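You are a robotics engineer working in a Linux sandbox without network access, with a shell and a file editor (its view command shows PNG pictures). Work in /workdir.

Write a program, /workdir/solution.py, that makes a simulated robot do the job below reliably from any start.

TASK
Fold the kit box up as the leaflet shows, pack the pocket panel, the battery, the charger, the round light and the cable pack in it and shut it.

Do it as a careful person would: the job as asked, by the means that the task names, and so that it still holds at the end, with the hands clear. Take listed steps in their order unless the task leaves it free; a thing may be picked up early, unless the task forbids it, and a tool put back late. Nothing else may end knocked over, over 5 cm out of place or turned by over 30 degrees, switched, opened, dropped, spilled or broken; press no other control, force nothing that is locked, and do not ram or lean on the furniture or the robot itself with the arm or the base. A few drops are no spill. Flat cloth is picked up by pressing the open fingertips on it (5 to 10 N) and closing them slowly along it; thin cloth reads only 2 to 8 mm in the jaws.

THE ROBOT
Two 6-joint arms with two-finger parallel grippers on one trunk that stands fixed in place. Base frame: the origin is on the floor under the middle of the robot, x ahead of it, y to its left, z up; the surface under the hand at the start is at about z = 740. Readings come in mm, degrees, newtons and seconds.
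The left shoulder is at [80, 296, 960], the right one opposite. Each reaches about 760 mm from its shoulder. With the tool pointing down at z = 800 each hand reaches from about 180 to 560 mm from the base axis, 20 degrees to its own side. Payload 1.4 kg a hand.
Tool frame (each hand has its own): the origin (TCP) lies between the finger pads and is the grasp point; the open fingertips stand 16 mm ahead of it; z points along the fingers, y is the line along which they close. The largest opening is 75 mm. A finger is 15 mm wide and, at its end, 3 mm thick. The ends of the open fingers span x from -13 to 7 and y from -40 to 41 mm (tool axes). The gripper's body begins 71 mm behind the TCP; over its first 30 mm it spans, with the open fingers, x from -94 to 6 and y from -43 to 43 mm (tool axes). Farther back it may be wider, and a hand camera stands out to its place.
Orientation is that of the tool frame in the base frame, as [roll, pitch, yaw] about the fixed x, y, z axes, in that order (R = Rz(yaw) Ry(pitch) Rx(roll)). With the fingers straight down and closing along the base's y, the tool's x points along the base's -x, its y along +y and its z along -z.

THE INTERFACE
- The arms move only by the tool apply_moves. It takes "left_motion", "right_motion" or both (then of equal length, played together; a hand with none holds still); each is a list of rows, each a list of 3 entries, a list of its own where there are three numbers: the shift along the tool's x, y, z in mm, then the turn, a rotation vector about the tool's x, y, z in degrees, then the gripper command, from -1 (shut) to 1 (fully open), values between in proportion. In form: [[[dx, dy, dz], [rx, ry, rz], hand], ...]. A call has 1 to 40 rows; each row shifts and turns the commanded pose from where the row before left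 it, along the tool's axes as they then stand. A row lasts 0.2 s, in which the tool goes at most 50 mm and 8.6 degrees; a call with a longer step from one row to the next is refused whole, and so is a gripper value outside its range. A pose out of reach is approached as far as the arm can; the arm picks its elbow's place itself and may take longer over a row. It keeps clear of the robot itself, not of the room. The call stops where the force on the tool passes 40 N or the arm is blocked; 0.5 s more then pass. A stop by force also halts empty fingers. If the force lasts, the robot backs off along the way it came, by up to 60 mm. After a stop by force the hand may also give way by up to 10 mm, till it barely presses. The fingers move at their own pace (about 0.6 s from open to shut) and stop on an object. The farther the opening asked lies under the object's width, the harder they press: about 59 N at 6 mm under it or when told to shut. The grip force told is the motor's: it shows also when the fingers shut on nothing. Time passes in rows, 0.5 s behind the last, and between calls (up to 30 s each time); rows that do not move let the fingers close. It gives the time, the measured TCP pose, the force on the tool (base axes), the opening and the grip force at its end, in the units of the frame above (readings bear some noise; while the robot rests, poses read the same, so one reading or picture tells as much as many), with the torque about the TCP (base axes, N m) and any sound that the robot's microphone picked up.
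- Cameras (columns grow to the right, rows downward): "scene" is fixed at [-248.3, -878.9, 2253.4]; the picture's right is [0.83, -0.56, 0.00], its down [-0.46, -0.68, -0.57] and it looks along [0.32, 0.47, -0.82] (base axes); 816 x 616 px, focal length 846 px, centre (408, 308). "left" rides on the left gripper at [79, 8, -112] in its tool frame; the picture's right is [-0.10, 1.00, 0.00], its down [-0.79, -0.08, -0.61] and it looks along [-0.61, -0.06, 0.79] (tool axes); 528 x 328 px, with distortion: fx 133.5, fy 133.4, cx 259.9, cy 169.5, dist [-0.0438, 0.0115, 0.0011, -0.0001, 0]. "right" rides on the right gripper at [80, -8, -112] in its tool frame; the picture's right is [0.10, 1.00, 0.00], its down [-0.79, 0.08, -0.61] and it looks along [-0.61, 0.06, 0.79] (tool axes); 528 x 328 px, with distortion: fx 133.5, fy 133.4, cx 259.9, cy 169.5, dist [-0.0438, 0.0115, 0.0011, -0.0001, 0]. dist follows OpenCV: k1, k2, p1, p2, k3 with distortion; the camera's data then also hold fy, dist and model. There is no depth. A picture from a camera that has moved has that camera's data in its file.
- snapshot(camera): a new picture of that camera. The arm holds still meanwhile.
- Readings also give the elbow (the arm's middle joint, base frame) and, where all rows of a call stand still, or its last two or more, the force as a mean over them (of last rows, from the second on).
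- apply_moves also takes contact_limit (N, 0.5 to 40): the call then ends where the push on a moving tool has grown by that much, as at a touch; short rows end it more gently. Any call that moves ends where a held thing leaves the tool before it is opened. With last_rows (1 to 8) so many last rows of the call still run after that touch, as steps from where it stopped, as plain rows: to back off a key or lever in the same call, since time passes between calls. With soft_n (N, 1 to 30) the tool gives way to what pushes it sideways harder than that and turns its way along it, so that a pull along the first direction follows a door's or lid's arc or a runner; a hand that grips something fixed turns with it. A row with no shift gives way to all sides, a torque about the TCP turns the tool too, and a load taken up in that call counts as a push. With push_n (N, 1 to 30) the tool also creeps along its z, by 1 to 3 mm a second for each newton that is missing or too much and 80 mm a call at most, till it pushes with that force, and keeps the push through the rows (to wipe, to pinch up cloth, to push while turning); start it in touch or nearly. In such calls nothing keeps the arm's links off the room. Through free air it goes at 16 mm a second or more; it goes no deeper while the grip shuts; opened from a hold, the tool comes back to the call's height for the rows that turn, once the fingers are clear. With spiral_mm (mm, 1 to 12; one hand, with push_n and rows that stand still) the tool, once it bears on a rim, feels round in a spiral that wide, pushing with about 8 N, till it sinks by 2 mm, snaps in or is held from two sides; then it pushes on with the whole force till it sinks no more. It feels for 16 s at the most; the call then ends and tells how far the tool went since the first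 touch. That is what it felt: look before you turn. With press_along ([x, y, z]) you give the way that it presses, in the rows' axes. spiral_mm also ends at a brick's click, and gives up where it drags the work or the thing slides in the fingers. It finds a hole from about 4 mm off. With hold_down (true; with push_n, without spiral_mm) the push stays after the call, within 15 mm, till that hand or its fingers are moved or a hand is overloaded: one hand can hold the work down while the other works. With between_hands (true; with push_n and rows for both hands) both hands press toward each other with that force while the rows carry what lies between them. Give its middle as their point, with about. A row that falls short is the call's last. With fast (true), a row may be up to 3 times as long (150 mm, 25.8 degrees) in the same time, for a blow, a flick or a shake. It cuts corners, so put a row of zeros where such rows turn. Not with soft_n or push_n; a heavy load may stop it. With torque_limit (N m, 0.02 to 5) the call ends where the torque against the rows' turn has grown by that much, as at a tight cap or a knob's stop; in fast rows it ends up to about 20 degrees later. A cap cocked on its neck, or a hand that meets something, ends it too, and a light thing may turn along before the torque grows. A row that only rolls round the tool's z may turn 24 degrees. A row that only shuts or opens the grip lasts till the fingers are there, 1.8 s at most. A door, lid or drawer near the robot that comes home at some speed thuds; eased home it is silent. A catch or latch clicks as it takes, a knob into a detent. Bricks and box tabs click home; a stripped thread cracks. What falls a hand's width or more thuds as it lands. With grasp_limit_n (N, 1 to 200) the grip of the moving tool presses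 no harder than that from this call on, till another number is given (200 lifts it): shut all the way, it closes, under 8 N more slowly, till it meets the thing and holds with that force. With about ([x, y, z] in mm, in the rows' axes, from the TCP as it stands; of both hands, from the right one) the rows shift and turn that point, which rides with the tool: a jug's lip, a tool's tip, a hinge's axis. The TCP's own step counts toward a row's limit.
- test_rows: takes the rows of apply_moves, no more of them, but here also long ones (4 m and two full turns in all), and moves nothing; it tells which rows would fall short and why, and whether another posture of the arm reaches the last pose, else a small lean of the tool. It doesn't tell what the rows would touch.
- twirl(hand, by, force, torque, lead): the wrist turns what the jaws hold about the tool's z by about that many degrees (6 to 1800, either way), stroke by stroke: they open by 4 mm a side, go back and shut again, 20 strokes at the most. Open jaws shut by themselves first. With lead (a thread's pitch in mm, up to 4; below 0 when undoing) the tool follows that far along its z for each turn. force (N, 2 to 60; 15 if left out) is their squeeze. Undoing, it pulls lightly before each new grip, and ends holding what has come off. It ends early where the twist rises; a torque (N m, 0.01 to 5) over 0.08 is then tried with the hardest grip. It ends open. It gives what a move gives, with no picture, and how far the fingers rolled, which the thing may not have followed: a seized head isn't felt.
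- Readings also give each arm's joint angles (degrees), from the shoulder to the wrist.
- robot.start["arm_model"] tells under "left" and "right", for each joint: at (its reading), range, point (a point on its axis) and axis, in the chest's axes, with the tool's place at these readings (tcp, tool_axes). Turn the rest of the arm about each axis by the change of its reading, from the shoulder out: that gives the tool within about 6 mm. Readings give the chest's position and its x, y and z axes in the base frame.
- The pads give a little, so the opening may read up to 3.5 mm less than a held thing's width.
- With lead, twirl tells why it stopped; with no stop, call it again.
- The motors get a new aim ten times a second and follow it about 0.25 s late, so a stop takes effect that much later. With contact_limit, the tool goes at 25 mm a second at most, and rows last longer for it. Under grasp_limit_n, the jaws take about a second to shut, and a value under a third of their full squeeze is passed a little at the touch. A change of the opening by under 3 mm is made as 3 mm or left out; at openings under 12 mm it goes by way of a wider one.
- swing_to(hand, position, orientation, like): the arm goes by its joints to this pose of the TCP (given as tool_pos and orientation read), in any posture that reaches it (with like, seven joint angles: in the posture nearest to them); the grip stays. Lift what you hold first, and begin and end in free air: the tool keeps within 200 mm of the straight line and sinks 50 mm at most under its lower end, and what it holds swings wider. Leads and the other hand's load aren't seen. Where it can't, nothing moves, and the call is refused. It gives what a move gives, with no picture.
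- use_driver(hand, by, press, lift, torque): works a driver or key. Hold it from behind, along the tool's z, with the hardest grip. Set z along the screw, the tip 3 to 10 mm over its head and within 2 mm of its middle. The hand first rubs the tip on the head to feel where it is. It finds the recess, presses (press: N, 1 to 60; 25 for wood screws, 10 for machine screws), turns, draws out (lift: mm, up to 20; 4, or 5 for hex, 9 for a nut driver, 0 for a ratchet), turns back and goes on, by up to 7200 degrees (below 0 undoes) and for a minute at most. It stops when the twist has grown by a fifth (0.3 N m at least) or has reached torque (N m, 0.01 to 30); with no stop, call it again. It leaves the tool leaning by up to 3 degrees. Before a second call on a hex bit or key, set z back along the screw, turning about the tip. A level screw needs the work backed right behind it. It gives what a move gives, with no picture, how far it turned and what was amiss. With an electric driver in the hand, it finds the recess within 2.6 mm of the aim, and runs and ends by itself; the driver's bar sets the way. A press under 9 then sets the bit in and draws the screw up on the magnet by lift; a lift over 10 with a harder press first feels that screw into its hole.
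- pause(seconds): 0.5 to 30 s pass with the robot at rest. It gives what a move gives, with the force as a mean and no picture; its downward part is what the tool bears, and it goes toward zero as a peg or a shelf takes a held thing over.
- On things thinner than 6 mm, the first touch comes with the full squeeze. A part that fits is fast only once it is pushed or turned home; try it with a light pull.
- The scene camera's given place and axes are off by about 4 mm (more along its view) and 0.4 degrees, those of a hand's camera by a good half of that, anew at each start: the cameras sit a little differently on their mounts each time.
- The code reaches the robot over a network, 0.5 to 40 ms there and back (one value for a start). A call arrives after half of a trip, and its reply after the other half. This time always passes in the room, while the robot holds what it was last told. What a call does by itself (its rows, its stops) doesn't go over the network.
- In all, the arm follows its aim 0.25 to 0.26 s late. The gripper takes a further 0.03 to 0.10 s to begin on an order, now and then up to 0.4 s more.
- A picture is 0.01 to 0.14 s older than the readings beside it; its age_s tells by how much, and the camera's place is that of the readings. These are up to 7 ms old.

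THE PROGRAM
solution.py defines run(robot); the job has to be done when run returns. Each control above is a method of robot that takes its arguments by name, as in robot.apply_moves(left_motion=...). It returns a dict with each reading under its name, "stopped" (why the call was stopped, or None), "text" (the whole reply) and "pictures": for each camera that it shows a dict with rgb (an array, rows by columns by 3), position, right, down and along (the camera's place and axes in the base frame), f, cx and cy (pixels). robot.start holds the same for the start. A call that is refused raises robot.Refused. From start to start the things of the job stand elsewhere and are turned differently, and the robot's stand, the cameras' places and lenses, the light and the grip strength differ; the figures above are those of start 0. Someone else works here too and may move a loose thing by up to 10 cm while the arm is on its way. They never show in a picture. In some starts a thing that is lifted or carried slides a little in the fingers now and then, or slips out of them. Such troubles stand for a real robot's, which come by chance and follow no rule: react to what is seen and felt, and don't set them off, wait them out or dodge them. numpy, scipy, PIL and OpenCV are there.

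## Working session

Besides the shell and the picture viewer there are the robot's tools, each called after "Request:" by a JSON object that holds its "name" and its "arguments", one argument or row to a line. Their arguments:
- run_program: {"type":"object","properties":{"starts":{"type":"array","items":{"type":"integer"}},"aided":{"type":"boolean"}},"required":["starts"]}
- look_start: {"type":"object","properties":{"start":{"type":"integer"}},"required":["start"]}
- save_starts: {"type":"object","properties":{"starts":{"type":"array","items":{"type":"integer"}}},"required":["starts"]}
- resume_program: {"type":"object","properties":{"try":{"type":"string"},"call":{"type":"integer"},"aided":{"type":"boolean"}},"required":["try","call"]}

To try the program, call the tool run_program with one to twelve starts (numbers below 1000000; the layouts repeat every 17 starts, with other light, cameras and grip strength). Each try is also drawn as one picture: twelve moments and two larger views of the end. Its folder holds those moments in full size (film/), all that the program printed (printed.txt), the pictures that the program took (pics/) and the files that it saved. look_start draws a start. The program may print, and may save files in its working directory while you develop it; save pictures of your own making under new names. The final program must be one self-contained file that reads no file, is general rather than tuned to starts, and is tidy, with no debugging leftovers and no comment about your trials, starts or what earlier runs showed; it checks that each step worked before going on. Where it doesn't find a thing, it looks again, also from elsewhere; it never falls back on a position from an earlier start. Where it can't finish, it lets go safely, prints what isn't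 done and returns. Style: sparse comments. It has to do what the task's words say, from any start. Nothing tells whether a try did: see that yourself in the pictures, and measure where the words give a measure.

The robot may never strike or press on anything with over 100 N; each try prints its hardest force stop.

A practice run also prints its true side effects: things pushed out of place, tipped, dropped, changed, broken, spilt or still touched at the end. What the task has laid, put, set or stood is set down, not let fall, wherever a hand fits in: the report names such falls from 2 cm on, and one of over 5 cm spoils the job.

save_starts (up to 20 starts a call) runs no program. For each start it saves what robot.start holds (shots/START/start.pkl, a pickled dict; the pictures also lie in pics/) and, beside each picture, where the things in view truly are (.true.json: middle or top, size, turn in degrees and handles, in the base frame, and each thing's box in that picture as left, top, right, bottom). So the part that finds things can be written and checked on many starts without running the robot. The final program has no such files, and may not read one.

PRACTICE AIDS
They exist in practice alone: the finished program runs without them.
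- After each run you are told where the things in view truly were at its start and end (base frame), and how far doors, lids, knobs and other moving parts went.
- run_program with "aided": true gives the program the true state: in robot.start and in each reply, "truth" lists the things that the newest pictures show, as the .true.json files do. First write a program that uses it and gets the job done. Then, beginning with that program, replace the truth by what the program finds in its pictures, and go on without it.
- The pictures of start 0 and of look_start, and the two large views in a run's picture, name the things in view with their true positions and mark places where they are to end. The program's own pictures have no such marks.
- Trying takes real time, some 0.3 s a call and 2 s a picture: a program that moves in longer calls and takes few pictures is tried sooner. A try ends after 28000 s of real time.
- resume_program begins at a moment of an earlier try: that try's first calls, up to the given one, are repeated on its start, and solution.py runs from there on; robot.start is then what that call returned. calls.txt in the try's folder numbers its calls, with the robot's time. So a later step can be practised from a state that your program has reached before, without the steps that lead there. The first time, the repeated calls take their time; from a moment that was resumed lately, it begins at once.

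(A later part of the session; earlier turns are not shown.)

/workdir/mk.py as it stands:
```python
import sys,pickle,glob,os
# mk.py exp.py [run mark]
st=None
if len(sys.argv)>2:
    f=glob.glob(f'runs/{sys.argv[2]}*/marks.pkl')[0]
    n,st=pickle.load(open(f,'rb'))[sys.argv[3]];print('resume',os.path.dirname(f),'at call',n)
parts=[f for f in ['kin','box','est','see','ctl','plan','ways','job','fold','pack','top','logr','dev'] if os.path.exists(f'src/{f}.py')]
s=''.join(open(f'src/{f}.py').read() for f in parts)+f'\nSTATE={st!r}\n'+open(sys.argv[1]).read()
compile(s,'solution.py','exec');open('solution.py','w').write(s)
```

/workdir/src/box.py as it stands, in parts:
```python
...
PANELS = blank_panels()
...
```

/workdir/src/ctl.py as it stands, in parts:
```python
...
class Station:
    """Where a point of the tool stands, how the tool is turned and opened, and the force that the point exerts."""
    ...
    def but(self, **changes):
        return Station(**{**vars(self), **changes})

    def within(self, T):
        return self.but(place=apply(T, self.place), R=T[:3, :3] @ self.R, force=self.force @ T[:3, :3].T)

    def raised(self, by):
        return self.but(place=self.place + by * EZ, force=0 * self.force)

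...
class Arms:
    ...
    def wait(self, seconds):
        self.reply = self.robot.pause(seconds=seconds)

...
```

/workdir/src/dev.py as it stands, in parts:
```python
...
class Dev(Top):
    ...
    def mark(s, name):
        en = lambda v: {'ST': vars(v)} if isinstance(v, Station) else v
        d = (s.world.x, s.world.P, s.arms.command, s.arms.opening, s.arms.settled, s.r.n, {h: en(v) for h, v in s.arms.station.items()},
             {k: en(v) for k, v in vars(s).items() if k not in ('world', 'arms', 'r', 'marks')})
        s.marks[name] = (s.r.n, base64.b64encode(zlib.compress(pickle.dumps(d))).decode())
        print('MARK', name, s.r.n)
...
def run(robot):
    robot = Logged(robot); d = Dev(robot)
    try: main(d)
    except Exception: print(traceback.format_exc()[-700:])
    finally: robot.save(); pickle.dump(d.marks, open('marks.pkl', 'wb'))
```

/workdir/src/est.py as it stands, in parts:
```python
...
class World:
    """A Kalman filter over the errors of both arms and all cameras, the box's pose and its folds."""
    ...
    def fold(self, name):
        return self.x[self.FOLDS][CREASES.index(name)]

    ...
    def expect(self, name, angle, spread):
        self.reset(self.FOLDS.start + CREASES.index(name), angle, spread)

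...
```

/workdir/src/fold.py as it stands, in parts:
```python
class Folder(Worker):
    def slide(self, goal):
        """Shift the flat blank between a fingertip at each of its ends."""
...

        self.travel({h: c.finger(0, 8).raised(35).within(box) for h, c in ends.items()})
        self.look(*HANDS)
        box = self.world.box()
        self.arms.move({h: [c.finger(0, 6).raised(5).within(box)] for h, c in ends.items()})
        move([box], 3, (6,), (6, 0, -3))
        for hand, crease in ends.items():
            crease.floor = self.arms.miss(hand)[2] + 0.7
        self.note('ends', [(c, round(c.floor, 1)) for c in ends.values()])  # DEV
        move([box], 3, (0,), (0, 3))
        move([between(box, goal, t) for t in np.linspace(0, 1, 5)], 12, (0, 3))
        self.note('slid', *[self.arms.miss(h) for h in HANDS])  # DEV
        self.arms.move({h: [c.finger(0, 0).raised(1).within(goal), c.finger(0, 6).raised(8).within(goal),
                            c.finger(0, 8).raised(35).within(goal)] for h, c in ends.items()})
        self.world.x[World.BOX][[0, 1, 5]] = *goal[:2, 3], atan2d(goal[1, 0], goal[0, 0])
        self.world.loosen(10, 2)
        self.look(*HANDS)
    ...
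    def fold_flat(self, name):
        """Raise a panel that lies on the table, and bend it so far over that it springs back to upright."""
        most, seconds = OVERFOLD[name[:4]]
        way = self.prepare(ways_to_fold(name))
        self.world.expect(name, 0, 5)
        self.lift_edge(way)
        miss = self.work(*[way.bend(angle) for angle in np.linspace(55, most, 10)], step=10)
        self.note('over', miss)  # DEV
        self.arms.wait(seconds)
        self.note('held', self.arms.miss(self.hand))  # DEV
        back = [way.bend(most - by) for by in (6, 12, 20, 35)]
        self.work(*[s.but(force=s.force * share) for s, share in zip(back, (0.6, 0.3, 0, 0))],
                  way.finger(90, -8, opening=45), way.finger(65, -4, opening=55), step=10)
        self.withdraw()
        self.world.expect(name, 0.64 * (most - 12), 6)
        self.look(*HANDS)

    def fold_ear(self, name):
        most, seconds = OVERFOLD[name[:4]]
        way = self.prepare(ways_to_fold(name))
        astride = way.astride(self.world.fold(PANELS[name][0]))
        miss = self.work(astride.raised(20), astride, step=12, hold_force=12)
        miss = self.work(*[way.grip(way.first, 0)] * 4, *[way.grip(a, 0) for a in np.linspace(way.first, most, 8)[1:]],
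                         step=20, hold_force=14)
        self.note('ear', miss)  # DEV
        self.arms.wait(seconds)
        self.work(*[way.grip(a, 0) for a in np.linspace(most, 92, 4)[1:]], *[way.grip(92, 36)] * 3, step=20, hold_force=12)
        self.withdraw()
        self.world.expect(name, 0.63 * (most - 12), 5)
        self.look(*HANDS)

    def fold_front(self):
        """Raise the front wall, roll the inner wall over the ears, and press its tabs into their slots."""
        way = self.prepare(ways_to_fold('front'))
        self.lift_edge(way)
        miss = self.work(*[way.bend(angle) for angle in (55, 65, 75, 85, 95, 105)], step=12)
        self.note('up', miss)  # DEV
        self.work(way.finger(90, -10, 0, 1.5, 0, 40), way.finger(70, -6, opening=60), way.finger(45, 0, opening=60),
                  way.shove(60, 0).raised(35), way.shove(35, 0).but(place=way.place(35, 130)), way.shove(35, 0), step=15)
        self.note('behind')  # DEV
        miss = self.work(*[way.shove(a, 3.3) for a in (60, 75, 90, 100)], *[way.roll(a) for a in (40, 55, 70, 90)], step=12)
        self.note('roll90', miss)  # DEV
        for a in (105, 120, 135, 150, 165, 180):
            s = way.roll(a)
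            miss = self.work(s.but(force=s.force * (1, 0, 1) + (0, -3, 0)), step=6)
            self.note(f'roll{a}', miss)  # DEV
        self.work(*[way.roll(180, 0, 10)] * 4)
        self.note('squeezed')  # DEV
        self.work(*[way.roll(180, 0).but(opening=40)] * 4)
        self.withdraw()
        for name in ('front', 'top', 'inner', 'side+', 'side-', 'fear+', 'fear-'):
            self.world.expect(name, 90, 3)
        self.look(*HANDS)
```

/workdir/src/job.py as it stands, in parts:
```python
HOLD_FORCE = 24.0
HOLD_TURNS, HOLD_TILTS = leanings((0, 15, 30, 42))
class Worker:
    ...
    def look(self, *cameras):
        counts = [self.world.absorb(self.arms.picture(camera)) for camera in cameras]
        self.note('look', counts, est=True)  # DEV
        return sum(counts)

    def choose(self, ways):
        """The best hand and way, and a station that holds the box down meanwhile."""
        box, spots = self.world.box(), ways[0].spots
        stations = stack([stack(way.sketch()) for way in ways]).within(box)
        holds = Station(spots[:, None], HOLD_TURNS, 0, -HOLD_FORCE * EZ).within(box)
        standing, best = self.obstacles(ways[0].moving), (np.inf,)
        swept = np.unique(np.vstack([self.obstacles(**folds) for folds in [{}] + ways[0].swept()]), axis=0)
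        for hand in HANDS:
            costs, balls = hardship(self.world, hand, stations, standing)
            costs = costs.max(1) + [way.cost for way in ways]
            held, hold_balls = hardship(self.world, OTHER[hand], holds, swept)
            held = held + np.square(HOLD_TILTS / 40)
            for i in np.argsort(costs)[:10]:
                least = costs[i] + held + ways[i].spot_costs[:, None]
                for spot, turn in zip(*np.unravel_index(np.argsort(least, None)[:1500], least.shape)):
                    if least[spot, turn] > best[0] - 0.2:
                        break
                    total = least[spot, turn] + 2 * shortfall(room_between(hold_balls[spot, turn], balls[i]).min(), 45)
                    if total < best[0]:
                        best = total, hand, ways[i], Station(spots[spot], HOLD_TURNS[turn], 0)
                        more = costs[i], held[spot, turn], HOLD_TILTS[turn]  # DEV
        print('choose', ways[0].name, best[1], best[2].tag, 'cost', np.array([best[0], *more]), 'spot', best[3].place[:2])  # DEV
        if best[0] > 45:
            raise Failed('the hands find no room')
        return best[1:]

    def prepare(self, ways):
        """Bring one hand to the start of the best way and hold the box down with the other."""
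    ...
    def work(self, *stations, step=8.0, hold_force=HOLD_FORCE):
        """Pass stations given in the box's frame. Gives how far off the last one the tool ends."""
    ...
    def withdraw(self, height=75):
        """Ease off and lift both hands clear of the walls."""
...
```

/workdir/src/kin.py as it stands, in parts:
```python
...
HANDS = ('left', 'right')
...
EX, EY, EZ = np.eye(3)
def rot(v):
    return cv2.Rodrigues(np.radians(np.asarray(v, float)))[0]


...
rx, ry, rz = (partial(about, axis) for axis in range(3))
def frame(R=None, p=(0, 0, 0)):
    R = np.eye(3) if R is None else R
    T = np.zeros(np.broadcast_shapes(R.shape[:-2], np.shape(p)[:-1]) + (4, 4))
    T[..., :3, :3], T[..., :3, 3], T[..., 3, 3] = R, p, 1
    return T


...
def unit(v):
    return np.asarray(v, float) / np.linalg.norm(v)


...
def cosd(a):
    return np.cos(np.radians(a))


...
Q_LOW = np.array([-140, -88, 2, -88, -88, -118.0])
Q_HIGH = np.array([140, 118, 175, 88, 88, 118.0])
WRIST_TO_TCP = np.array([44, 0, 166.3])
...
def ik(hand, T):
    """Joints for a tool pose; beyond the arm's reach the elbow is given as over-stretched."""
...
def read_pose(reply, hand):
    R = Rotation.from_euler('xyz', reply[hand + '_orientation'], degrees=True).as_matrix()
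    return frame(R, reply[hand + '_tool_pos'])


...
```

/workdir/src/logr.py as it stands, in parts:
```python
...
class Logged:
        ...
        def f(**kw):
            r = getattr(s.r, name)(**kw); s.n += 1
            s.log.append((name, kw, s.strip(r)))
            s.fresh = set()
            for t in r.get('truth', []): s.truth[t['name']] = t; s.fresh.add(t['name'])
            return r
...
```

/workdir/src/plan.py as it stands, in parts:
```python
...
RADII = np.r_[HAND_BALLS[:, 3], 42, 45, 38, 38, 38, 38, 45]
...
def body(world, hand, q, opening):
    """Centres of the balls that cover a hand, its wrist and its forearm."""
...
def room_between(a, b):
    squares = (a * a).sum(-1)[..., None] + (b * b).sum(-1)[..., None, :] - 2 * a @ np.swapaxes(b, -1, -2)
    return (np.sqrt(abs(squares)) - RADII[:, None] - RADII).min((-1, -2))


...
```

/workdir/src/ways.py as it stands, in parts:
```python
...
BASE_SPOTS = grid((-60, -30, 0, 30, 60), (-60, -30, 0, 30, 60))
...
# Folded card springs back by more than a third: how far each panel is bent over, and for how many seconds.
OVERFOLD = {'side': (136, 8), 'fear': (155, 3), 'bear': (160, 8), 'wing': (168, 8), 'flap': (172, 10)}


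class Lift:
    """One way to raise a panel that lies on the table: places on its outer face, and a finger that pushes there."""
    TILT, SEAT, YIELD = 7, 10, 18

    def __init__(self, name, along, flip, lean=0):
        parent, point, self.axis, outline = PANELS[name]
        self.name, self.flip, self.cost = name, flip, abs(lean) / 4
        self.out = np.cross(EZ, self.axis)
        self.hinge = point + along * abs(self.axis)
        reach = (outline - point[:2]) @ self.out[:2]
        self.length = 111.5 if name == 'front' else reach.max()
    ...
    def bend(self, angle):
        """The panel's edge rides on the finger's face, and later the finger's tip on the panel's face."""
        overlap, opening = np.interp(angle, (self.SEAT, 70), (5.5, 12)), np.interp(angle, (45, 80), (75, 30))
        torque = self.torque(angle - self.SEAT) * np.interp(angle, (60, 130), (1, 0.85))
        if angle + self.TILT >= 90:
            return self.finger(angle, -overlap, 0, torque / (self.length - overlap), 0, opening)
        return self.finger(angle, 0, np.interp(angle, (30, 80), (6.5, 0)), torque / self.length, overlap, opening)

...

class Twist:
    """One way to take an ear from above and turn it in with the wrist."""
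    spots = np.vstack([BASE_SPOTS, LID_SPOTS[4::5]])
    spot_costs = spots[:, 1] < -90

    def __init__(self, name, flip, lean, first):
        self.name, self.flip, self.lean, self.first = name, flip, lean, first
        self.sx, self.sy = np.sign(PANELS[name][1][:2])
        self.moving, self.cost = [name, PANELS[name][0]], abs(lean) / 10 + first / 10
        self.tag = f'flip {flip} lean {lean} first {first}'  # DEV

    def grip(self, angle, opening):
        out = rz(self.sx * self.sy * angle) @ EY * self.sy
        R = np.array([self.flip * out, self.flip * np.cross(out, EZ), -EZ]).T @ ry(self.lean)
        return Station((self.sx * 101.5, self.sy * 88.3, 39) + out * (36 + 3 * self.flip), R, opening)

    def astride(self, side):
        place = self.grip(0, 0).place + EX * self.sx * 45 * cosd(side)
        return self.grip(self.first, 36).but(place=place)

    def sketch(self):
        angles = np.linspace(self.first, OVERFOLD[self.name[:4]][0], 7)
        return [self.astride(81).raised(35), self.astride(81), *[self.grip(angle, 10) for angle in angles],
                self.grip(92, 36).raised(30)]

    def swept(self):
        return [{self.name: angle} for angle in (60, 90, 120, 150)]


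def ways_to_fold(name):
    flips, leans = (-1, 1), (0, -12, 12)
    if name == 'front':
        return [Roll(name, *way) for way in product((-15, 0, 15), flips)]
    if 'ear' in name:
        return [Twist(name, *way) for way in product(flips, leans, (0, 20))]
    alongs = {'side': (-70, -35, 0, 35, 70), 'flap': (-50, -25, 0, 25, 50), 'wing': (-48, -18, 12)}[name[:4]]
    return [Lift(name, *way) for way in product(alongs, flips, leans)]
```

```bash
cd /workdir && python3 - <<'E'
s=open('src/ways.py').read()
s=s.replace("'side': (136, 8), 'fear': (155, 3)","'side': (148, 9), 'fear': (150, 2)")
s=s.replace("(1, 0.85))\n","(1, 0.85))\n        if self.name.startswith('side'):\n            torque += np.interp(angle, (136, 148), (0, 560))  # its ears meet the blank\n")
open('src/ways.py','w').write(s)
s=open('src/fold.py').read()
s=s.replace("for angle in np.linspace(55, most, 10)], step=10)","for angle in (*np.linspace(55, most - 12, 8), most)], step=10)").replace("(6, 12, 20, 35)]","(6, 14, 24, 38)]").replace("(0.6, 0.3, 0, 0)","(0.4, 0.2, 0, 0)")
open('src/fold.py','w').write(s)
E
cat > exp/f1.py <<'E'
def main(d):
    d.slide(frame(None,(360,100,740)));d.mark('slid')
    for n in ('side+','side-'): d.fold_flat(n);d.mark(n)
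    for n in ('fear+','fear-','bear+','bear-'): d.fold_ear(n);d.mark(n)
    d.fold_front();d.mark('front')
    for n in ('wing+','wing-','flap'): d.fold_flat(n);d.mark(n)
E
python3 - <<'E'
s=open('/workdir/src/dev.py').read()
s=s.replace("    robot = Logged(robot); d = Dev(robot)\n","    import sys; keep = sys.stdout; sys.stdout = open('out.txt', 'w')\n    robot = Logged(robot); d = Dev(robot)\n").replace("    except Exception: print(traceback.format_exc()[-700:])\n","    except Failed as e: print('FAILED', e, [f.name for f in traceback.extract_tb(e.__traceback__)][2:])\n    except Exception: print(traceback.format_exc()[-700:])\n").replace("open('marks.pkl', 'wb'))","open('marks.pkl', 'wb')); sys.stdout.close(); sys.stdout = keep")
open('/workdir/src/dev.py','w').write(s)
E
python3 mk.py exp/f1.py 020 cal
```

```text
resume runs/020_start3 at call 20
```

Request:
{"name": "resume_program", "arguments": {
  "try": "runs/020_start3",
  "call": 20,
  "aided": true
}}

```text
start 3: the program ran to its end; ended at 154 s after 63 calls; force stops 0; side effects: none; picture: runs/025_start3/film.png
truly, at the start (base frame, mm): kit box middle [418.0, 99.0, 741.0], turned 176.0 degrees; pocket panel middle [614.0, -240.0, 748.0], turned 37.0 degrees; kit box inside top [418.0, 97.0, 743.0], turned 176.0 degrees; battery middle [360.0, -354.0, 749.0], turned -117.0 degrees; charger middle [642.0, 182.0, 749.0], turned -112.0 degrees; round light middle [500.0, 467.0, 749.0], turned 55.0 degrees; cable pack middle [312.0, 369.0, 749.0], turned -174.0 degrees; kit box right front ear middle [298.0, 225.0, 741.0], turned to -0.0 degrees (shut 90.0, open 0.0); kit box front wall middle [426.0, 217.0, 741.0], turned to -0.0 degrees (shut 90.0, open 0.0); kit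 box wall top middle [428.0, 246.0, 741.0], turned to -0.0 degrees (shut 90.0, open 0.0); kit box inner wall middle [430.0, 276.0, 741.0], turned to -0.0 degrees (shut 90.0, open 0.0); kit box right side middle [290.0, 107.0, 741.0], turned to 0.0 degrees (shut 90.0, open 0.0); kit box lid flap middle [395.0, -240.0, 741.0], turned to 0.0 degrees (shut 90.0, open 0.0); kit box left front ear middle [554.0, 207.0, 741.0], turned to -0.0 degrees (shut 90.0, open 0.0); kit box right back ear middle [282.0, -10.0, 741.0], turned to 0.0 degrees (shut 90.0, open 0.0); kit box left side middle [546.0, 90.0, 741.0], turned to 0.0 degrees (shut 90.0, open 0.0)
truly, at the end (base frame, mm): kit box middle [367.0, 98.0, 741.0], turned -177.0 degrees; pocket panel middle [614.0, -240.0, 748.0], turned 37.0 degrees; kit box inside top [367.0, 96.0, 743.0], turned -177.0 degrees; battery middle [360.0, -354.0, 749.0], turned -117.0 degrees; charger middle [642.0, 182.0, 749.0], turned -112.0 degrees; round light middle [500.0, 467.0, 749.0], turned 55.0 degrees; cable pack middle [312.0, 369.0, 749.0], turned -174.0 degrees; kit box left back ear middle [489.0, -9.0, 768.0], turned to -33.2 degrees (shut 90.0, open 0.0); kit box left side middle [468.0, 103.0, 768.0], turned to 90.7 degrees (shut 90.0, open 0.0); kit box front wall middle [362.0, 216.0, 742.0], turned to 0.0 degrees (shut 90.0, open 0.0); kit box right side middle [267.0, 94.0, 768.0], turned to 93.5 degrees (shut 90.0, open 0.0); kit box left front ear middle [468.0, 220.0, 768.0], turned to -10.5 degrees (shut 90.0, open 0.0); kit box wall top middle [361.0, 246.0, 742.0], turned to -0.0 degrees (shut 90.0, open 0.0); kit box back wall middle [372.0, -20.0, 742.0], turned to 0.1 degrees (shut 90.0, open 0.0);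 kit box left lid wing middle [495.0, -131.0, 742.0], turned to 0.0 degrees (shut 90.0, open 0.0); kit box inner wall middle [359.0, 275.0, 742.0], turned to -0.0 degrees (shut 90.0, open 0.0)
truly, parts that move: kit box right front ear turns from 90 (shut) to 0 (open) degrees: -0 at the start, -73.7 to 0.1 on the way, -41.2 at the end; kit box front wall turns from 90 (shut) to 0 (open) degrees: -0 at the start, -0 to 0.1 on the way, 0 at the end; kit box wall top turns from 90 (shut) to 0 (open) degrees: -0 at the start, -0 to -0 on the way, -0 at the end; kit box inner wall turns from 90 (shut) to 0 (open) degrees: -0 at the start, -0 to -0 on the way, -0 at the end; kit box right side turns from 90 (shut) to 0 (open) degrees: 0 at the start, 0 to 159.5 on the way, 93.5 at the end; kit box lid flap turns from 90 (shut) to 0 (open) degrees: 0 at the start, 0 to 0 on the way, -0 at the end; kit box left front ear turns from 90 (shut) to 0 (open) degrees: -0 at the start, -57.1 to -0 on the way, -10.5 at the end; kit box right back ear turns from 90 (shut) to 0 (open) degrees: 0 at the start, -73.6 to 0.1 on the way, -40.8 at the end
```

```bash
cd /workdir && grep -v -E " look | hold | down | rel " runs/025*/out.txt | cut -c1-140
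```

```text
26s ends [(<<run_path>.Lift object at 0x7f783716fd10>, np.float64(3.0)), (<<run_path>.Lift object at 0x7f7836b7ec30>, np.float64(0.8))] #25 
30s slid [ 2.7  0.  -0.6] [18.7  0.1  0.6] #27 b369,100,1  
MARK slid 30
choose side+ left [101.5  70. ] flip -1 lean 0 cost [ 0.2  0.   0.1 15. ] spot [-60.  60.]
43s pry1 [ 1.2 -0.2 -0.9] #36 b363,99,0 ls=6 F [10.8 -0.7 -3.2] w75
46s pry2 [ 1.6  1.8 -1.8] #37 b363,100,0 ls=26 F [11.7 -1.  -1.8] w75
50s 45 [ 6.2  0.8 -1.2] #39 b363,100,0 ls=36 F [ 7.4  1.  -0.2] w75
53s over [-4.4  1.8 -0.8] #40 b363,100,0 lfe=-26 ls=147 F [12.5 -1.3 18.4] w31
63s held [-9.2  2.8 -5.6] #41 b363,100,0 lbe=-62 lfe=-57 ls=156 F [ 9.6 -1.4  8.5] w31
MARK side+ 45
choose side- right [-101.5    0. ] flip 1 lean 0 cost [ 1.6  0.   0.1 15. ] spot [60. 60.]
78s pry1 [ 2.  -0.3 -2.3] #51 b365,98,1 rs=7 F [-8.   0.1 -2. ] w75
81s pry2 [ 4.4 -0.7 -3. ] #52 b366,98,2 rs=30 F [-8.8 -2.7 -2.3] w75
85s 45 [ 1.   1.3 -0.4] #54 b367,97,2 rs=41 F [-8.3 -4.   0.1] w75
88s over [3.7 2.9 2.2] #55 b367,97,2 rbe=-24 rfe=-24 rs=146 F [-11.3  -1.2  19.3] w30
98s held [ 8.4  3.6 -5.7] #56 b367,98,2 rbe=-74 rfe=-74 rs=160 F [-9.  -0.9  9.7] w30
MARK side- 60
choose fear+ left flip 1 lean 0 first 0 cost [ 0.6  0.   0.6 30. ] spot [-30. -60.]
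119s ear [-0.4  0.5  0. ] #66 b367,98,3 lfe=-10 ls=91 F [-0.3  0.1  0.3] w0
MARK fear+ 71
choose fear- left flip -1 lean 0 first 0 cost [ 0.6  0.   0.6 30. ] spot [-30. -60.]
140s ear [0.5 0.3 0.8] #77 b367,98,3  F [ 1.2  0.2 -0.3] w0
MARK fear- 82
choose bear+ left flip 1 lean 0 first 20 cost [ 3.7  2.3  1.1 42. ] spot [30. 60.]
route cost 9.7
!! 83 None ['row 20 (row 20: the arm would meet the other arm; short by 9.0 mm and 1.0 degrees)']
FAILED an arm was held up on its way ['fold_ear', 'prepare', 'travel']
real 111 cpu 13
```

```bash
cd /workdir && python3 - <<'E'
exec(open('/workdir/tmp/lib.py').read())
w=World()
for f in sorted(glob.glob('runs/*/log.pkl')):
    L=pickle.load(open(f,'rb'));out=[];mn=999
    for n,k,r in L:
        if n!='apply_moves':continue
        b=[body(w,h,ik(h,read_pose(r,h)),r[h+'_grip_width']) for h in HANDS]
        D=np.linalg.norm(b[0][:,None]-b[1],axis=-1)-RADII[:,None]-RADII
        if 'meet the other' in r['text']: out.append((round(D.min()),*map(int,np.unravel_index(D.argmin(),D.shape))))
        else: mn=min(mn,D.min())
    if out or mn<40: print(f,out,round(mn))
L=pickle.load(open('runs/025_start3/log.pkl','rb'))
prev=[r for n,k,r in L[:-1] if 'cmd' in r][-1]['cmd'];k=L[-1][1];T=dict(prev);o=[]
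for i in range(len(k['left_motion'])):
    for h in HANDS: d,r,g=k[h+'_motion'][i];T[h]=T[h]@frame(rot(r),d)
    b=[body(w,h,ik(h,T[h]),30) for h in HANDS];o.append(round(float(room_between(*b))))
print(o)
E
```

```text
runs/003_start3/log.pkl [] 14
runs/004_start7/log.pkl [] 28
runs/007_start7/log.pkl [] 8
runs/008_start7/log.pkl [] 30
runs/009_start7/log.pkl [] 11
runs/010_start7/log.pkl [] 31
runs/011_start7/log.pkl [] 37
runs/012_start7/log.pkl [] 7
runs/013_start3/log.pkl [(4, 21, 22), (4, 21, 22)] 10
runs/016_start7/log.pkl [] 34
runs/017_start7/log.pkl [] 30
runs/018_start7/log.pkl [] 30
runs/019_start7/log.pkl [] 34
runs/020_start3/log.pkl [] 19
runs/021_start3/log.pkl [] 37
runs/025_start3/log.pkl [(21, 26, 22)] 27
[107, 132, 169, 212, 252, 257, 251, 247, 191, 108, 38, 10, 14, 36, 33, 25, 18, 16, 8, 2]
```

```bash
cd /workdir && python3 - <<'E'
s=open('src/job.py').read()
s=s.replace("        holds = Station(spots[:, None], HOLD_TURNS, 0, -HOLD_FORCE * EZ).within(box)\n","        holds = Station(spots[:, None, None] + np.outer((0, 70), EZ), HOLD_TURNS[:, None], 0,\n                        np.outer((-HOLD_FORCE, 0), EZ)).within(box)\n")
s=s.replace("held = held + np.square","held = held.max(-1) + np.square").replace("room_between(hold_balls[spot, turn], balls[i])","room_between(hold_balls[spot, turn, :, None], balls[i])")
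open('src/job.py','w').write(s)
s=open('src/ways.py').read()
s=s.replace("(136, 148), (0, 560))","(136, 148), (0, 280))")
s=s.replace('''    def astride(self, side):
        place = self.grip(0, 0).place + EX * self.sx * 45 * cosd(side)
        return self.grip(self.first, 36).but(place=place)
''','''    def astride(self):
        place = self.grip(self.world.fold(self.name), 0).place
        return self.grip(self.first, 40).but(place=place + EX * self.sx * 45 * cosd(self.world.fold(self.moving[1])))
''').replace("self.astride(81)","self.astride()").replace('''name, flip, lean, first):
        self.name, self.flip, self.lean, self.first = name, flip, lean, first
''','''world, name, flip, lean, skew):
        self.world, self.name, self.flip, self.lean, self.first = world, name, flip, lean, world.fold(name) + skew
''').replace("+ first / 10","+ skew / 12").replace("first {first}","skew {skew}").replace("def ways_to_fold(name)","def ways_to_fold(world, name)").replace("Twist(name, *way) for way in product(flips, leans, (0, 20))","Twist(world, name, *way) for way in product(flips, leans, (0, 18, 36))")
open('src/ways.py','w').write(s)
s=open('src/fold.py').read()
s=s.replace("ways_to_fold(","ways_to_fold(self.world, ").replace("way.astride(self.world.fold(PANELS[name][0]))","way.astride()")
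s=s.replace("[(c, round(c.floor, 1)) for c in ends.values()]","[(c.tag, float(round(c.floor, 1))) for c in ends.values()]")
s=s.replace('''        self.arms.wait(seconds)
        self.note('held', self.arms.miss(self.hand))  # DEV
''','''        station = way.bend(most)
        for _ in range(round(seconds / 1.5)):
            ahead = miss @ unit(station.force)
            station = station.but(force=unit(station.force) * np.clip(np.linalg.norm(station.force) - 0.7 * ahead, 3, 20))
            miss = self.work(*[station] * 5)
            self.note('held', round(ahead, 1), station.force)  # DEV
''').replace('''        self.world.expect(name, 0.64 * (most - 12), 6)
''','''        self.world.expect(name, 0.64 * (most - 12), 6)
        for ear in way.moving[1:]:
            self.world.expect(ear, -12, 8)
''')
open('src/fold.py','w').write(s)
E
sed -i '/d.slide/d' exp/f1.py; python3 mk.py exp/f1.py 025 slid
```

```text
resume runs/025_start3 at call 30
```

Request:
{"name": "resume_program", "arguments": {
  "try": "runs/025_start3",
  "call": 30,
  "aided": true
}}

```text
start 3: the program ran to its end; ended at 162 s after 67 calls; force stops 0; side effects: none; picture: runs/026_start3/film.png
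truly, at the start (base frame, mm): kit box middle [418.0, 99.0, 741.0], turned 176.0 degrees; pocket panel middle [614.0, -240.0, 748.0], turned 37.0 degrees; kit box inside top [418.0, 97.0, 743.0], turned 176.0 degrees; battery middle [360.0, -354.0, 749.0], turned -117.0 degrees; charger middle [642.0, 182.0, 749.0], turned -112.0 degrees; round light middle [500.0, 467.0, 749.0], turned 55.0 degrees; cable pack middle [312.0, 369.0, 749.0], turned -174.0 degrees; kit box right front ear middle [298.0, 225.0, 741.0], turned to -0.0 degrees (shut 90.0, open 0.0); kit box front wall middle [426.0, 217.0, 741.0], turned to -0.0 degrees (shut 90.0, open 0.0); kit box wall top middle [428.0, 246.0, 741.0], turned to -0.0 degrees (shut 90.0, open 0.0); kit box inner wall middle [430.0, 276.0, 741.0], turned to -0.0 degrees (shut 90.0, open 0.0); kit box right side middle [290.0, 107.0, 741.0], turned to 0.0 degrees (shut 90.0, open 0.0); kit box lid flap middle [395.0, -240.0, 741.0], turned to 0.0 degrees (shut 90.0, open 0.0); kit box left front ear middle [554.0, 207.0, 741.0], turned to -0.0 degrees (shut 90.0, open 0.0); kit box right back ear middle [282.0, -10.0, 741.0], turned to 0.0 degrees (shut 90.0, open 0.0); kit box left side middle [546.0, 90.0, 741.0], turned to 0.0 degrees (shut 90.0, open 0.0)
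truly, at the end (base frame, mm): kit box middle [366.0, 98.0, 742.0], turned -178.0 degrees; pocket panel middle [614.0, -240.0, 748.0], turned 37.0 degrees; kit box inside top [366.0, 97.0, 743.0], turned -178.0 degrees; battery middle [360.0, -354.0, 749.0], turned -117.0 degrees; charger middle [642.0, 182.0, 749.0], turned -112.0 degrees; round light middle [500.0, 467.0, 749.0], turned 55.0 degrees; cable pack middle [312.0, 369.0, 749.0], turned -174.0 degrees; kit box left back ear middle [482.0, -13.0, 768.0], turned to -18.2 degrees (shut 90.0, open 0.0); kit box right back ear middle [254.0, -20.0, 769.0], turned to -30.5 degrees (shut 90.0, open 0.0); kit box back wall middle [371.0, -20.0, 742.0], turned to -1.0 degrees (shut 90.0, open 0.0); kit box right lid wing middle [258.0, -141.0, 742.0], turned to 0.1 degrees (shut 90.0, open 0.0); kit box lid middle [375.0, -133.0, 741.0], turned to 0.8 degrees (shut 90.0, open 0.0); kit box left side middle [468.0, 103.0, 769.0], turned to 88.0 degrees (shut 90.0, open 0.0); kit box left lid wing middle [493.0, -131.0, 742.0], turned to 0.2 degrees (shut 90.0, open 0.0); kit box right side middle [264.0, 94.0, 769.0], turned to 89.6 degrees (shut 90.0, open 0.0); kit box lid flap middle [380.0, -241.0, 742.0], turned to 0.0 degrees (shut 90.0, open 0.0)
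truly, parts that move: kit box right front ear turns from 90 (shut) to 0 (open) degrees: -0 at the start, -62.4 to 149 on the way, 83 at the end; kit box front wall turns from 90 (shut) to 0 (open) degrees: -0 at the start, -0 to 0.4 on the way, 0.4 at the end; kit box wall top turns from 90 (shut) to 0 (open) degrees: -0 at the start, -0 to -0 on the way, -0 at the end; kit box inner wall turns from 90 (shut) to 0 (open) degrees: -0 at the start, -0 to -0 on the way, -0 at the end; kit box right side turns from 90 (shut) to 0 (open) degrees: 0 at the start, 0 to 156 on the way, 89.6 at the end; kit box lid flap turns from 90 (shut) to 0 (open) degrees: 0 at the start, 0 to 0 on the way, 0 at the end; kit box left front ear turns from 90 (shut) to 0 (open) degrees: -0 at the start, -37.1 to 149.7 on the way, 83.3 at the end; kit box right back ear turns from 90 (shut) to 0 (open) degrees: 0 at the start, -62.4 to 0.1 on the way, -30.5 at the end
```

```bash
cd /workdir && grep -v -E " hold | down | rel | pry|MARK" runs/026*/out.txt | grep -v -E "look.*,-?[0-9]+  \|" | sed -E 's/est \[[^]]*\]//' | cut -c1-170
```

```text
choose side+ left [101.5  70. ] flip -1 lean 0 cost [ 0.2  0.   0.1 15. ] spot [-60.  60.]
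51s 45 [ 5.   0.4 -0.9] #39 b363,100,0 ls=38 F [10.1  0.   0.4] w75
54s over [-3.8  1.8  1.9] #40 b363,100,0 lfe=-18 ls=144 F [ 6.8 -0.2 13.8] w30
55s held 0.4 [ -6.6   0.  -10.5] #41 b363,100,0 lfe=-30 ls=148 F [ 7.8  0.3 12.3] w30
57s held 3.2 [-5.4  0.  -8.6] #42 b363,100,0 lfe=-36 F [6.2 0.4 8.4] w30
58s held 2.2 [-4.6  0.  -7.3] #43 b363,100,0 lfe=-37 F [2.7 2.  9.4] w30
60s held 2.4 [-3.7  0.  -5.9] #44 b363,100,0  F [2.7 0.8 9. ] w30
62s held 1.7 [-3.1  0.  -4.9] #45 b363,100,0  F [2.2 1.6 8.1] w30
63s held 2.1 [-2.3  0.  -3.7] #46 b363,100,0  F [3.3 1.  7.6] w30
68s look [123, 130] #50 b364,100,0 lbe=-18 lfe=-18 ls=88 |  side+=86~0 fear+=-14~1 bear+=-12~8
choose side- right [-101.5    0. ] flip 1 lean 0 cost [ 2.9  0.   0.4 15. ] spot [60. 60.]
87s 45 [1.  1.  0.3] #59 b366,98,2 rs=42 F [-5.5  5.1  0.4] w75
90s over [0.4 2.1 3.4] #60 b366,98,2 rbe=-16 rfe=-16 rs=143 F [-9.7 -1.  16.4] w30
91s held -2.7 [  7.7   0.  -12.4] #61 b366,98,2 rbe=-36 rfe=-36 rs=149 F [-7.9  0.1 13.5] w30
93s held 0.7 [  7.5   0.  -12. ] #62 b366,98,2 rbe=-58 rfe=-58 rs=155 F [-8.7 -5.3 10.3] w30
94s held 4.9 [ 5.7  0.  -9. ] #63 b366,98,2 rbe=-62 rfe=-62 F [-5.9 -1.8  6.4] w30
96s held 5.1 [ 3.8  0.  -6. ] #64 b366,98,2 rbe=-58 rfe=-58 F [-3.6 -1.5  5.9] w30
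98s held 3.9 [ 2.3  0.  -3.7] #65 b366,98,2 rbe=-54 rfe=-54 rs=153 F [0.3 1.7 5.3] w30
99s held 2.9 [ 1.6  0.  -2.5] #66 b366,98,2 rbe=-50 rfe=-50 rs=151 F [-0.3  1.8  4.6] w30
104s look [140, 182] #70 b366,98,2 rbe=-30 rfe=-30 rs=90 |  side+=86~0 fear+=-16~1 bear+=-21~2 side-=90~0 fear-=-30~0 bear-=-12~8
choose fear+ left flip 1 lean 0 skew 0 cost [ 0.7  0.   0.6 30. ] spot [  0. -60.]
122s ear [ 0.9  0.8 -0.4] #76 b366,98,2 lfe=150 ls=90 F [-3.7  0.5 -0.9] w2
130s look [183, 166] #81 b367,98,2 lfe=83 ls=88 |  side+=87~0 fear+=84~1 bear+=-19~0 side-=90~0 fear-=-30~0 bear-=-12~8
choose fear- left flip -1 lean 12 skew 18 cost [3.9 2.9 0.  0. ] spot [  60. -160.]
145s ear [-1.   0.1 -0.3] #87 b366,98,2 BW=-2 l=2 rfe=149 F [-2.8  1.9  0.6] w2
152s look [247, 187] #92 b366,98,2 rfe=83 |  side+=87~0 fear+=84~1 bear+=-19~0 side-=90~0 fear-=87~5 bear-=-30~0
choose bear+ left flip 1 lean 0 skew 36 cost [ 7.1  5.   1.1 42. ] spot [ -60. -160.]
!! 96 None ["row 4 (row 4: the arm would meet the robot's body; short by 6.0 mm and 0.0 degrees)"]
!! 97 None ["row 1 (row 1: the arm would meet the robot's body; short by 21.0 mm and 4.0 degrees)"]
FAILED a hand was held up ['fold_ear', 'work']
real 116 cpu 18
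```

```bash
cd /workdir && cat > tmp/near.py <<'E'
exec(open('/workdir/tmp/lib.py').read())
w=World()
for f in sorted(glob.glob(f'runs/{sys.argv[1]}*/log.pkl')):
    L=pickle.load(open(f,'rb'));best=(999,)
    for n,k,r in L:
        if n!='apply_moves':continue
        for h in HANDS:
            q=ik(h,read_pose(r,h));b=body(w,h,q,r[h+'_grip_width'])
            d=np.linalg.norm(np.maximum(abs(b-(0,0,895))-(135,400,30),0),axis=-1)-RADII
            if any(key.startswith(h) and "robot's body" in str(v) for key,v in r.items()): print(f,h,'MEET',round(d.min()),d.argmin(),b[d.argmin()],q)
            else: best=min(best,(round(d.min()),h,int(d.argmin()),*b[d.argmin()].round().tolist()))
    if best[0]<45: print(f,best)
E
python3 tmp/near.py 0
```

```text
runs/003_start12/log.pkl left MEET 7 2 [165.9 218.7 876.1] [ -5.6   4.3 156.6  -7.7 -26.6  25.3]
runs/003_start12/log.pkl left MEET 7 2 [166.  218.8 876.2] [ -5.6   4.3 156.6  -7.7 -26.6  25.3]
runs/003_start12/log.pkl (1, 'left', 22, 163.0, 289.0, 962.0)
runs/003_start16/log.pkl (-1, 'right', 2, 158.0, -272.0, 905.0)
runs/003_start3/log.pkl left MEET 14 2 [172.9 173.4 871.8] [-16.9   7.5 155.3 -15.1 -20.5  36.6]
runs/003_start3/log.pkl left MEET 14 2 [173.2 173.4 871.7] [-16.9   7.7 155.2 -15.  -20.5  36.5]
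runs/003_start3/log.pkl (9, 'left', 22, 186.0, 266.0, 942.0)
runs/006_start7/log.pkl (5, 'left', 22, 175.0, 102.0, 955.0)
runs/010_start7/log.pkl (19, 'left', 22, 189.0, 87.0, 959.0)
runs/015_start7/log.pkl (29, 'left', 22, 200.0, 112.0, 959.0)
runs/020_start3/log.pkl (21, 'left', 2, 177.0, 228.0, 943.0)
runs/025_start3/log.pkl (41, 'left', 2, 200.0, 182.0, 910.0)
runs/026_start3/log.pkl right MEET 37 22 [ 213.2 -187.8  950. ] [ 36.2  26.1 155.2 -41.1  -2.2 -79.2]
runs/026_start3/log.pkl right MEET 37 22 [ 213.  -187.8  950. ] [ 36.3  26.1 155.3 -41.2  -2.3 -79.1]
runs/026_start3/log.pkl (28, 'right', 2, 187.0, -55.0, 892.0)
```

```bash
cd /workdir && sed -i 's/Q_HIGH = np.array(\[140, 118, 175/Q_HIGH = np.array([140, 118, 152/' src/kin.py && python3 - <<'E'
s=open('src/fold.py').read()
s=s.replace("np.linalg.norm(station.force) - 0.7 * ahead, 3, 20)","0.88 * np.linalg.norm(station.force) - 0.7 * ahead, 4, 14)")
open('src/fold.py','w').write(s)
E
cat > exp/f1.py <<'E'
def main(d):
    for n in ('bear+','bear-'): d.fold_ear(n);d.mark(n)
    d.fold_front();d.mark('front')
    for n in ('wing+','wing-','flap'): d.fold_flat(n);d.mark(n)
E
cat > show.sh <<'E'
grep -v -E " hold | down | rel |MARK${2:+|$2}" runs/$1*/out.txt | grep -v -E "look.*,-?[0-9]+  \|" | sed -E 's/\| est .*//' | cut -c1-170
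E
python3 mk.py exp/f1.py 026 fear-
```

```text
resume runs/026_start3 at call 92
```

Request:
{"name": "resume_program", "arguments": {
  "try": "runs/026_start3",
  "call": 92,
  "aided": true
}}

```text
start 3: the program ran to its end; ended at 182 s after 11 calls; force stops 0; side effects: none; picture: runs/027_start3/film.png
truly, at the start (base frame, mm): kit box middle [418.0, 99.0, 741.0], turned 176.0 degrees; pocket panel middle [614.0, -240.0, 748.0], turned 37.0 degrees; kit box inside top [418.0, 97.0, 743.0], turned 176.0 degrees; battery middle [360.0, -354.0, 749.0], turned -117.0 degrees; charger middle [642.0, 182.0, 749.0], turned -112.0 degrees; round light middle [500.0, 467.0, 749.0], turned 55.0 degrees; cable pack middle [312.0, 369.0, 749.0], turned -174.0 degrees; kit box right front ear middle [298.0, 225.0, 741.0], turned to -0.0 degrees (shut 90.0, open 0.0); kit box front wall middle [426.0, 217.0, 741.0], turned to -0.0 degrees (shut 90.0, open 0.0); kit box wall top middle [428.0, 246.0, 741.0], turned to -0.0 degrees (shut 90.0, open 0.0); kit box inner wall middle [430.0, 276.0, 741.0], turned to -0.0 degrees (shut 90.0, open 0.0); kit box right side middle [290.0, 107.0, 741.0], turned to 0.0 degrees (shut 90.0, open 0.0); kit box lid flap middle [395.0, -240.0, 741.0], turned to 0.0 degrees (shut 90.0, open 0.0); kit box left front ear middle [554.0, 207.0, 741.0], turned to -0.0 degrees (shut 90.0, open 0.0); kit box right back ear middle [282.0, -10.0, 741.0], turned to 0.0 degrees (shut 90.0, open 0.0); kit box left side middle [546.0, 90.0, 741.0], turned to 0.0 degrees (shut 90.0, open 0.0)
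truly, at the end (base frame, mm): kit box middle [368.0, 99.0, 741.0], turned -178.0 degrees; pocket panel middle [614.0, -240.0, 748.0], turned 37.0 degrees; kit box inside top [368.0, 97.0, 743.0], turned -178.0 degrees; battery middle [360.0, -354.0, 749.0], turned -117.0 degrees; charger middle [642.0, 182.0, 749.0], turned -112.0 degrees; round light middle [500.0, 467.0, 749.0], turned 55.0 degrees; cable pack middle [312.0, 369.0, 749.0], turned -174.0 degrees; kit box left back ear middle [444.0, 13.0, 769.0], turned to 89.8 degrees (shut 90.0, open 0.0); kit box right back ear middle [256.0, -19.0, 768.0], turned to -30.4 degrees (shut 90.0, open 0.0); kit box back wall middle [373.0, -20.0, 741.0], turned to -0.0 degrees (shut 90.0, open 0.0); kit box left side middle [470.0, 102.0, 768.0], turned to 88.4 degrees (shut 90.0, open 0.0); kit box right lid wing middle [259.0, -140.0, 742.0], turned to 0.3 degrees (shut 90.0, open 0.0); kit box lid middle [377.0, -132.0, 741.0], turned to 0.0 degrees (shut 90.0, open 0.0); kit box right side middle [267.0, 95.0, 768.0], turned to 89.6 degrees (shut 90.0, open 0.0); kit box left lid wing middle [494.0, -132.0, 742.0], turned to 0.2 degrees (shut 90.0, open 0.0); kit box left front ear middle [438.0, 193.0, 769.0], turned to 83.2 degrees (shut 90.0, open 0.0)
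truly, parts that move: kit box right front ear turns from 90 (shut) to 0 (open) degrees: -0 at the start, -62.4 to 149 on the way, 83 at the end; kit box front wall turns from 90 (shut) to 0 (open) degrees: -0 at the start, -0 to 0.4 on the way, 0.4 at the end; kit box wall top turns from 90 (shut) to 0 (open) degrees: -0 at the start, -0 to -0 on the way, -0 at the end; kit box inner wall turns from 90 (shut) to 0 (open) degrees: -0 at the start, -0 to -0 on the way, -0 at the end; kit box right side turns from 90 (shut) to 0 (open) degrees: 0 at the start, 0 to 156 on the way, 89.6 at the end; kit box lid flap turns from 90 (shut) to 0 (open) degrees: 0 at the start, 0 to 0 on the way, 0 at the end; kit box left front ear turns from 90 (shut) to 0 (open) degrees: -0 at the start, -37.1 to 149.7 on the way, 83.2 at the end; kit box right back ear turns from 90 (shut) to 0 (open) degrees: 0 at the start, -62.4 to 0.1 on the way, -30.4 at the end
```

```bash
cd /workdir && sh show.sh 027 held
```

```text
choose bear+ left flip 1 lean 0 skew 36 cost [12.5  5.   1.1 30. ] spot [ -60. -160.]
158s look [177, 174] #95 b366,98,2 lbe=-18 lfe=83 ls=88 rbe=-30 rfe=83 rs=90 
168s ear [-0.4 -9.1  1.7] #98 b368,98,2 TILT1 BW=-2 lbe=151 ls=91 l=2 F [-4.6 -1.1  1.7] w2
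182s look [182, 160] #103 b368,99,2 BW=-0 lbe=90 ls=88 l=0 
choose bear- left flip -1 lean 12 skew 0 cost [51.   3.8  3.4 30. ] spot [  60. -160.]
FAILED the hands find no room ['fold_ear', 'prepare', 'choose']
real 29 cpu 7
```

```bash
cd /workdir && python3 - <<'E'
s=open('src/ways.py').read()
a=s.index("class Twist");b=s.index("def ways_to_fold")
s=s[:a]+'''class Twist:
    """One way to take an ear from above and turn it in with the wrist, all the way or as a first stroke."""
    spots, spot_costs = BASE_SPOTS, 0 * BASE_SPOTS[:, 0]

    def __init__(self, world, name, flip, lean, skew, last):
        self.world, self.name, self.flip, self.lean = world, name, flip, lean
        self.first, self.last = world.fold(name) + skew, last
        self.sx, self.sy = np.sign(PANELS[name][1][:2])
        self.moving, self.cost = [name, PANELS[name][0]], abs(lean) / 10 + skew / 10 + 5 * (last < 120)
        self.tag = f'flip {flip} lean {lean} skew {skew} last {last}'  # DEV

    def grip(self, angle, opening):
        out = rz(self.sx * self.sy * angle) @ EY * self.sy
        R = np.array([self.flip * out, self.flip * np.cross(out, EZ), -EZ]).T @ ry(self.lean)
        return Station((self.sx * 101.5, self.sy * 88.3, 39) + out * (36 + 3 * self.flip), R, opening)

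    def astride(self):
        place = self.grip(self.world.fold(self.name), 0).place
        return self.grip(self.first, 40).but(place=place + EX * self.sx * 45 * cosd(self.world.fold(self.moving[1])))

    def sketch(self):
        return [self.astride().raised(35), self.astride(), *[self.grip(a, 10) for a in np.linspace(self.first, self.last, 7)],
                self.grip(set_after(self.last), 36).raised(30)]

    def swept(self):
        return [{self.name: angle} for angle in (60, 90, 120, 150)]


'''+s[b:]
s=s.replace("        return [Twist(world, name, *way) for way in product(flips, leans, (0, 18, 36))]","        lasts = [OVERFOLD[name[:4]][0]] + [80] * int(world.fold(name) < 20)\n        return [Twist(world, name, *way) for way in product(flips, leans, (0, 15), lasts)]")
s=s.replace("\n\nclass Lift:","\n\ndef set_after(angle):\n    return 0.63 * (angle - 12)\n\n\nclass Lift:")
open('src/ways.py','w').write(s)
s=open('src/fold.py').read()
a=s.index("    def fold_ear");b=s.index("    def fold_front")
s=s[:a]+'''    def fold_ear(self, name):
        way = self.prepare(ways_to_fold(self.world, name))
        rest = set_after(way.last)
        self.work(way.astride().raised(20), way.astride(), step=12, hold_force=12)
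        miss = self.work(*[way.grip(way.first, 0)] * 3, *[way.grip(a, 0) for a in np.linspace(way.first, way.last, 8)],
                         step=20, hold_force=14)
        self.note('ear', miss)  # DEV
        self.arms.wait(OVERFOLD[name[:4]][1] if way.last > 120 else 4)
        self.work(*[way.grip(a, 0) for a in np.linspace(way.last, rest, 4)[1:]], *[way.grip(rest, 36)] * 3, step=20, hold_force=12)
        self.withdraw()
        self.world.expect(name, rest, 5)
        self.look(*HANDS)
        if way.last < 120:
            self.fold_ear(name)

'''+s[b:]
open('src/fold.py','w').write(s)
E
sed -i "s/('bear+','bear-')/('bear-',)/" exp/f1.py;python3 mk.py exp/f1.py 027 bear+
```

```text
resume runs/027_start3 at call 103
```

Request:
{"name": "resume_program", "arguments": {
  "try": "runs/027_start3",
  "call": 103,
  "aided": true
}}

```text
start 3: the program ran to its end; ended at 273 s after 38 calls; force stops 0; side effects: kb box is still touched; kb box front is still touched; kb box inner is still touched; picture: runs/028_start3/film.png
truly, at the start (base frame, mm): kit box middle [418.0, 99.0, 741.0], turned 176.0 degrees; pocket panel middle [614.0, -240.0, 748.0], turned 37.0 degrees; kit box inside top [418.0, 97.0, 743.0], turned 176.0 degrees; battery middle [360.0, -354.0, 749.0], turned -117.0 degrees; charger middle [642.0, 182.0, 749.0], turned -112.0 degrees; round light middle [500.0, 467.0, 749.0], turned 55.0 degrees; cable pack middle [312.0, 369.0, 749.0], turned -174.0 degrees; kit box right front ear middle [298.0, 225.0, 741.0], turned to -0.0 degrees (shut 90.0, open 0.0); kit box front wall middle [426.0, 217.0, 741.0], turned to -0.0 degrees (shut 90.0, open 0.0); kit box wall top middle [428.0, 246.0, 741.0],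 turned to -0.0 degrees (shut 90.0, open 0.0); kit box inner wall middle [430.0, 276.0, 741.0], turned to -0.0 degrees (shut 90.0, open 0.0); kit box right side middle [290.0, 107.0, 741.0], turned to 0.0 degrees (shut 90.0, open 0.0); kit box lid flap middle [395.0, -240.0, 741.0], turned to 0.0 degrees (shut 90.0, open 0.0); kit box left front ear middle [554.0, 207.0, 741.0], turned to -0.0 degrees (shut 90.0, open 0.0); kit box right back ear middle [282.0, -10.0, 741.0], turned to 0.0 degrees (shut 90.0, open 0.0); kit box left side middle [546.0, 90.0, 741.0], turned to 0.0 degrees (shut 90.0, open 0.0)
truly, at the end (base frame, mm): kit box middle [368.0, 99.0, 741.0], turned -178.0 degrees; pocket panel middle [614.0, -240.0, 748.0], turned 37.0 degrees; kit box inside top [368.0, 97.0, 743.0], turned -178.0 degrees; battery middle [360.0, -354.0, 749.0], turned -117.0 degrees; charger middle [642.0, 182.0, 749.0], turned -112.0 degrees; round light middle [500.0, 467.0, 749.0], turned 55.0 degrees; cable pack middle [312.0, 369.0, 749.0], turned -174.0 degrees; kit box inner wall middle [365.0, 169.0, 772.0], turned to 48.3 degrees (shut 90.0, open 0.0); kit box wall top middle [365.0, 187.0, 794.0], turned to 97.8 degrees (shut 90.0, open 0.0); kit box front wall middle [365.0, 190.0, 768.0], turned to 90.5 degrees (shut 90.0, open 0.0); kit box back wall middle [373.0, -19.0, 742.0], turned to 0.1 degrees (shut 90.0, open 0.0); kit box right front ear middle [293.0, 183.0, 768.0], turned to 91.8 degrees (shut 90.0, open 0.0); kit box right back ear middle [299.0, 11.0, 768.0], turned to 94.7 degrees (shut 90.0, open 0.0); kit box left back ear middle [443.0, 14.0, 768.0], turned to 89.7 degrees (shut 90.0, open 0.0); kit box right side middle [267.0, 95.0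, 768.0], turned to 90.4 degrees (shut 90.0, open 0.0); kit box left side middle [469.0, 103.0, 768.0], turned to 90.4 degrees (shut 90.0, open 0.0)
truly, parts that move: kit box right front ear turns from 90 (shut) to 0 (open) degrees: -0 at the start, -0 to 96 on the way, 91.8 at the end; kit box front wall turns from 90 (shut) to 0 (open) degrees: -0 at the start, -0 to 90.7 on the way, 90.5 at the end; kit box wall top turns from 90 (shut) to 0 (open) degrees: -0 at the start, -0 to 98.1 on the way, 97.8 at the end; kit box inner wall turns from 90 (shut) to 0 (open) degrees: -0 at the start, -0 to 48.3 on the way, 48.3 at the end; kit box right side turns from 90 (shut) to 0 (open) degrees: 0 at the start, 0 to 90.4 on the way, 90.4 at the end; kit box lid flap turns from 90 (shut) to 0 (open) degrees: 0 at the start, 0 to 0 on the way, 0 at the end; kit box left front ear turns from 90 (shut) to 0 (open) degrees: -0 at the start, -0 to 96.1 on the way, 91.9 at the end; kit box right back ear turns from 90 (shut) to 0 (open) degrees: 0 at the start, -30.5 to 159.5 on the way, 94.7 at the end
```

```bash
cd /workdir && sh show.sh 028 held
```

```text
choose bear- right flip 1 lean 12 skew 0 last 80 cost [11.1  9.6  1.2 42. ] spot [ 0. 60.]
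189s look [87, 159] #106 b368,99,2 lbe=90 lfe=83 ls=88 rbe=-30 rfe=83 rs=90 
197s ear [ 1.7 -0.   1.1] #109 b368,99,2 rbe=80 F [0.5 2.6 1. ] w2
206s look [98, 194] #114 b368,98,2 rbe=44 
choose bear- right flip -1 lean -12 skew 0 last 160 cost [ 1.7  1.2  0.2 15. ] spot [30. 60.]
223s ear [ 0.1 -0.1  0. ] #120 b368,98,2 rbe=159 F [3.4 4.2 1.2] w2
236s look [183, 305] #125 b368,98,2 rbe=95 
choose front left [ 0.  91.5] flip 1 lean 0 cost [ 0.1  0.   0.1 15. ] spot [  0. -60.]
246s pry1 [ 0.4  0.7 -1. ] #131 b368,98,2 FW=4 iw=3 wt=4 F [-0.1  8.9 -1.1] w75
250s pry2 [-0.3 -2.9 -0.6] #132 b368,98,2 FW=14 iw=14 wt=19 F [0.6 7.3 1.1] w75
257s 45 [-1.3 -0.6 -1.5] #134 b368,98,2 FW=24 iw=14 wt=27 F [-1.7  5.3  0.4] w75
260s up [-0.4 -3.   0.6] #135 b368,98,2 FW=90 iw=8 lfe=91 rfe=90 rs=86 F [-1.8  4.   1.3] w30
264s behind #136 b368,98,2 FW=43 iw=2 ls=86 rfe=83 wt=14 F [-1.8 -0.3  0.3] w61
269s roll90 [ 0.7 -0.2 -1.3] #137 b368,99,2 FW=90 iw=13 lfe=96 rfe=96 wt=75 F [ 0.6 -0.7  3.8] w57
270s roll105 [ 0.8 -1.6 -0.9] #138 b368,99,2 iw=21 rs=88 wt=81 F [3.5 1.9 5.4] w49
271s roll120 [ 1.2 -0.2  1.2] #139 b368,99,2 lfe=93 rfe=93 rs=90 wt=94 F [0.9 2.1 5.4] w42
272s roll135 [-0.2  0.   1.3] #140 b368,99,2 iw=32 wt=98 F [-0.   2.1  8.3] w36
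real 85 cpu 13
```

```bash
cd /workdir && tail -4 runs/028*/out.txt | cut -c1-400; sed -i 's/^grep -v -E " hold | down | rel |MARK/grep -v -E "s hold |s held |s down |s rel |MARK/' show.sh
```

```text
272s roll135 [-0.2  0.   1.3] #140 b368,99,2 iw=32 wt=98 F [-0.   2.1  8.3] w36
!! 141 stopped in row 2 (left hand): the held thing left the tool; the commanded pose is now the measured one []
FAILED a hand was held up ['fold_front', 'work']
real 85 cpu 13
```

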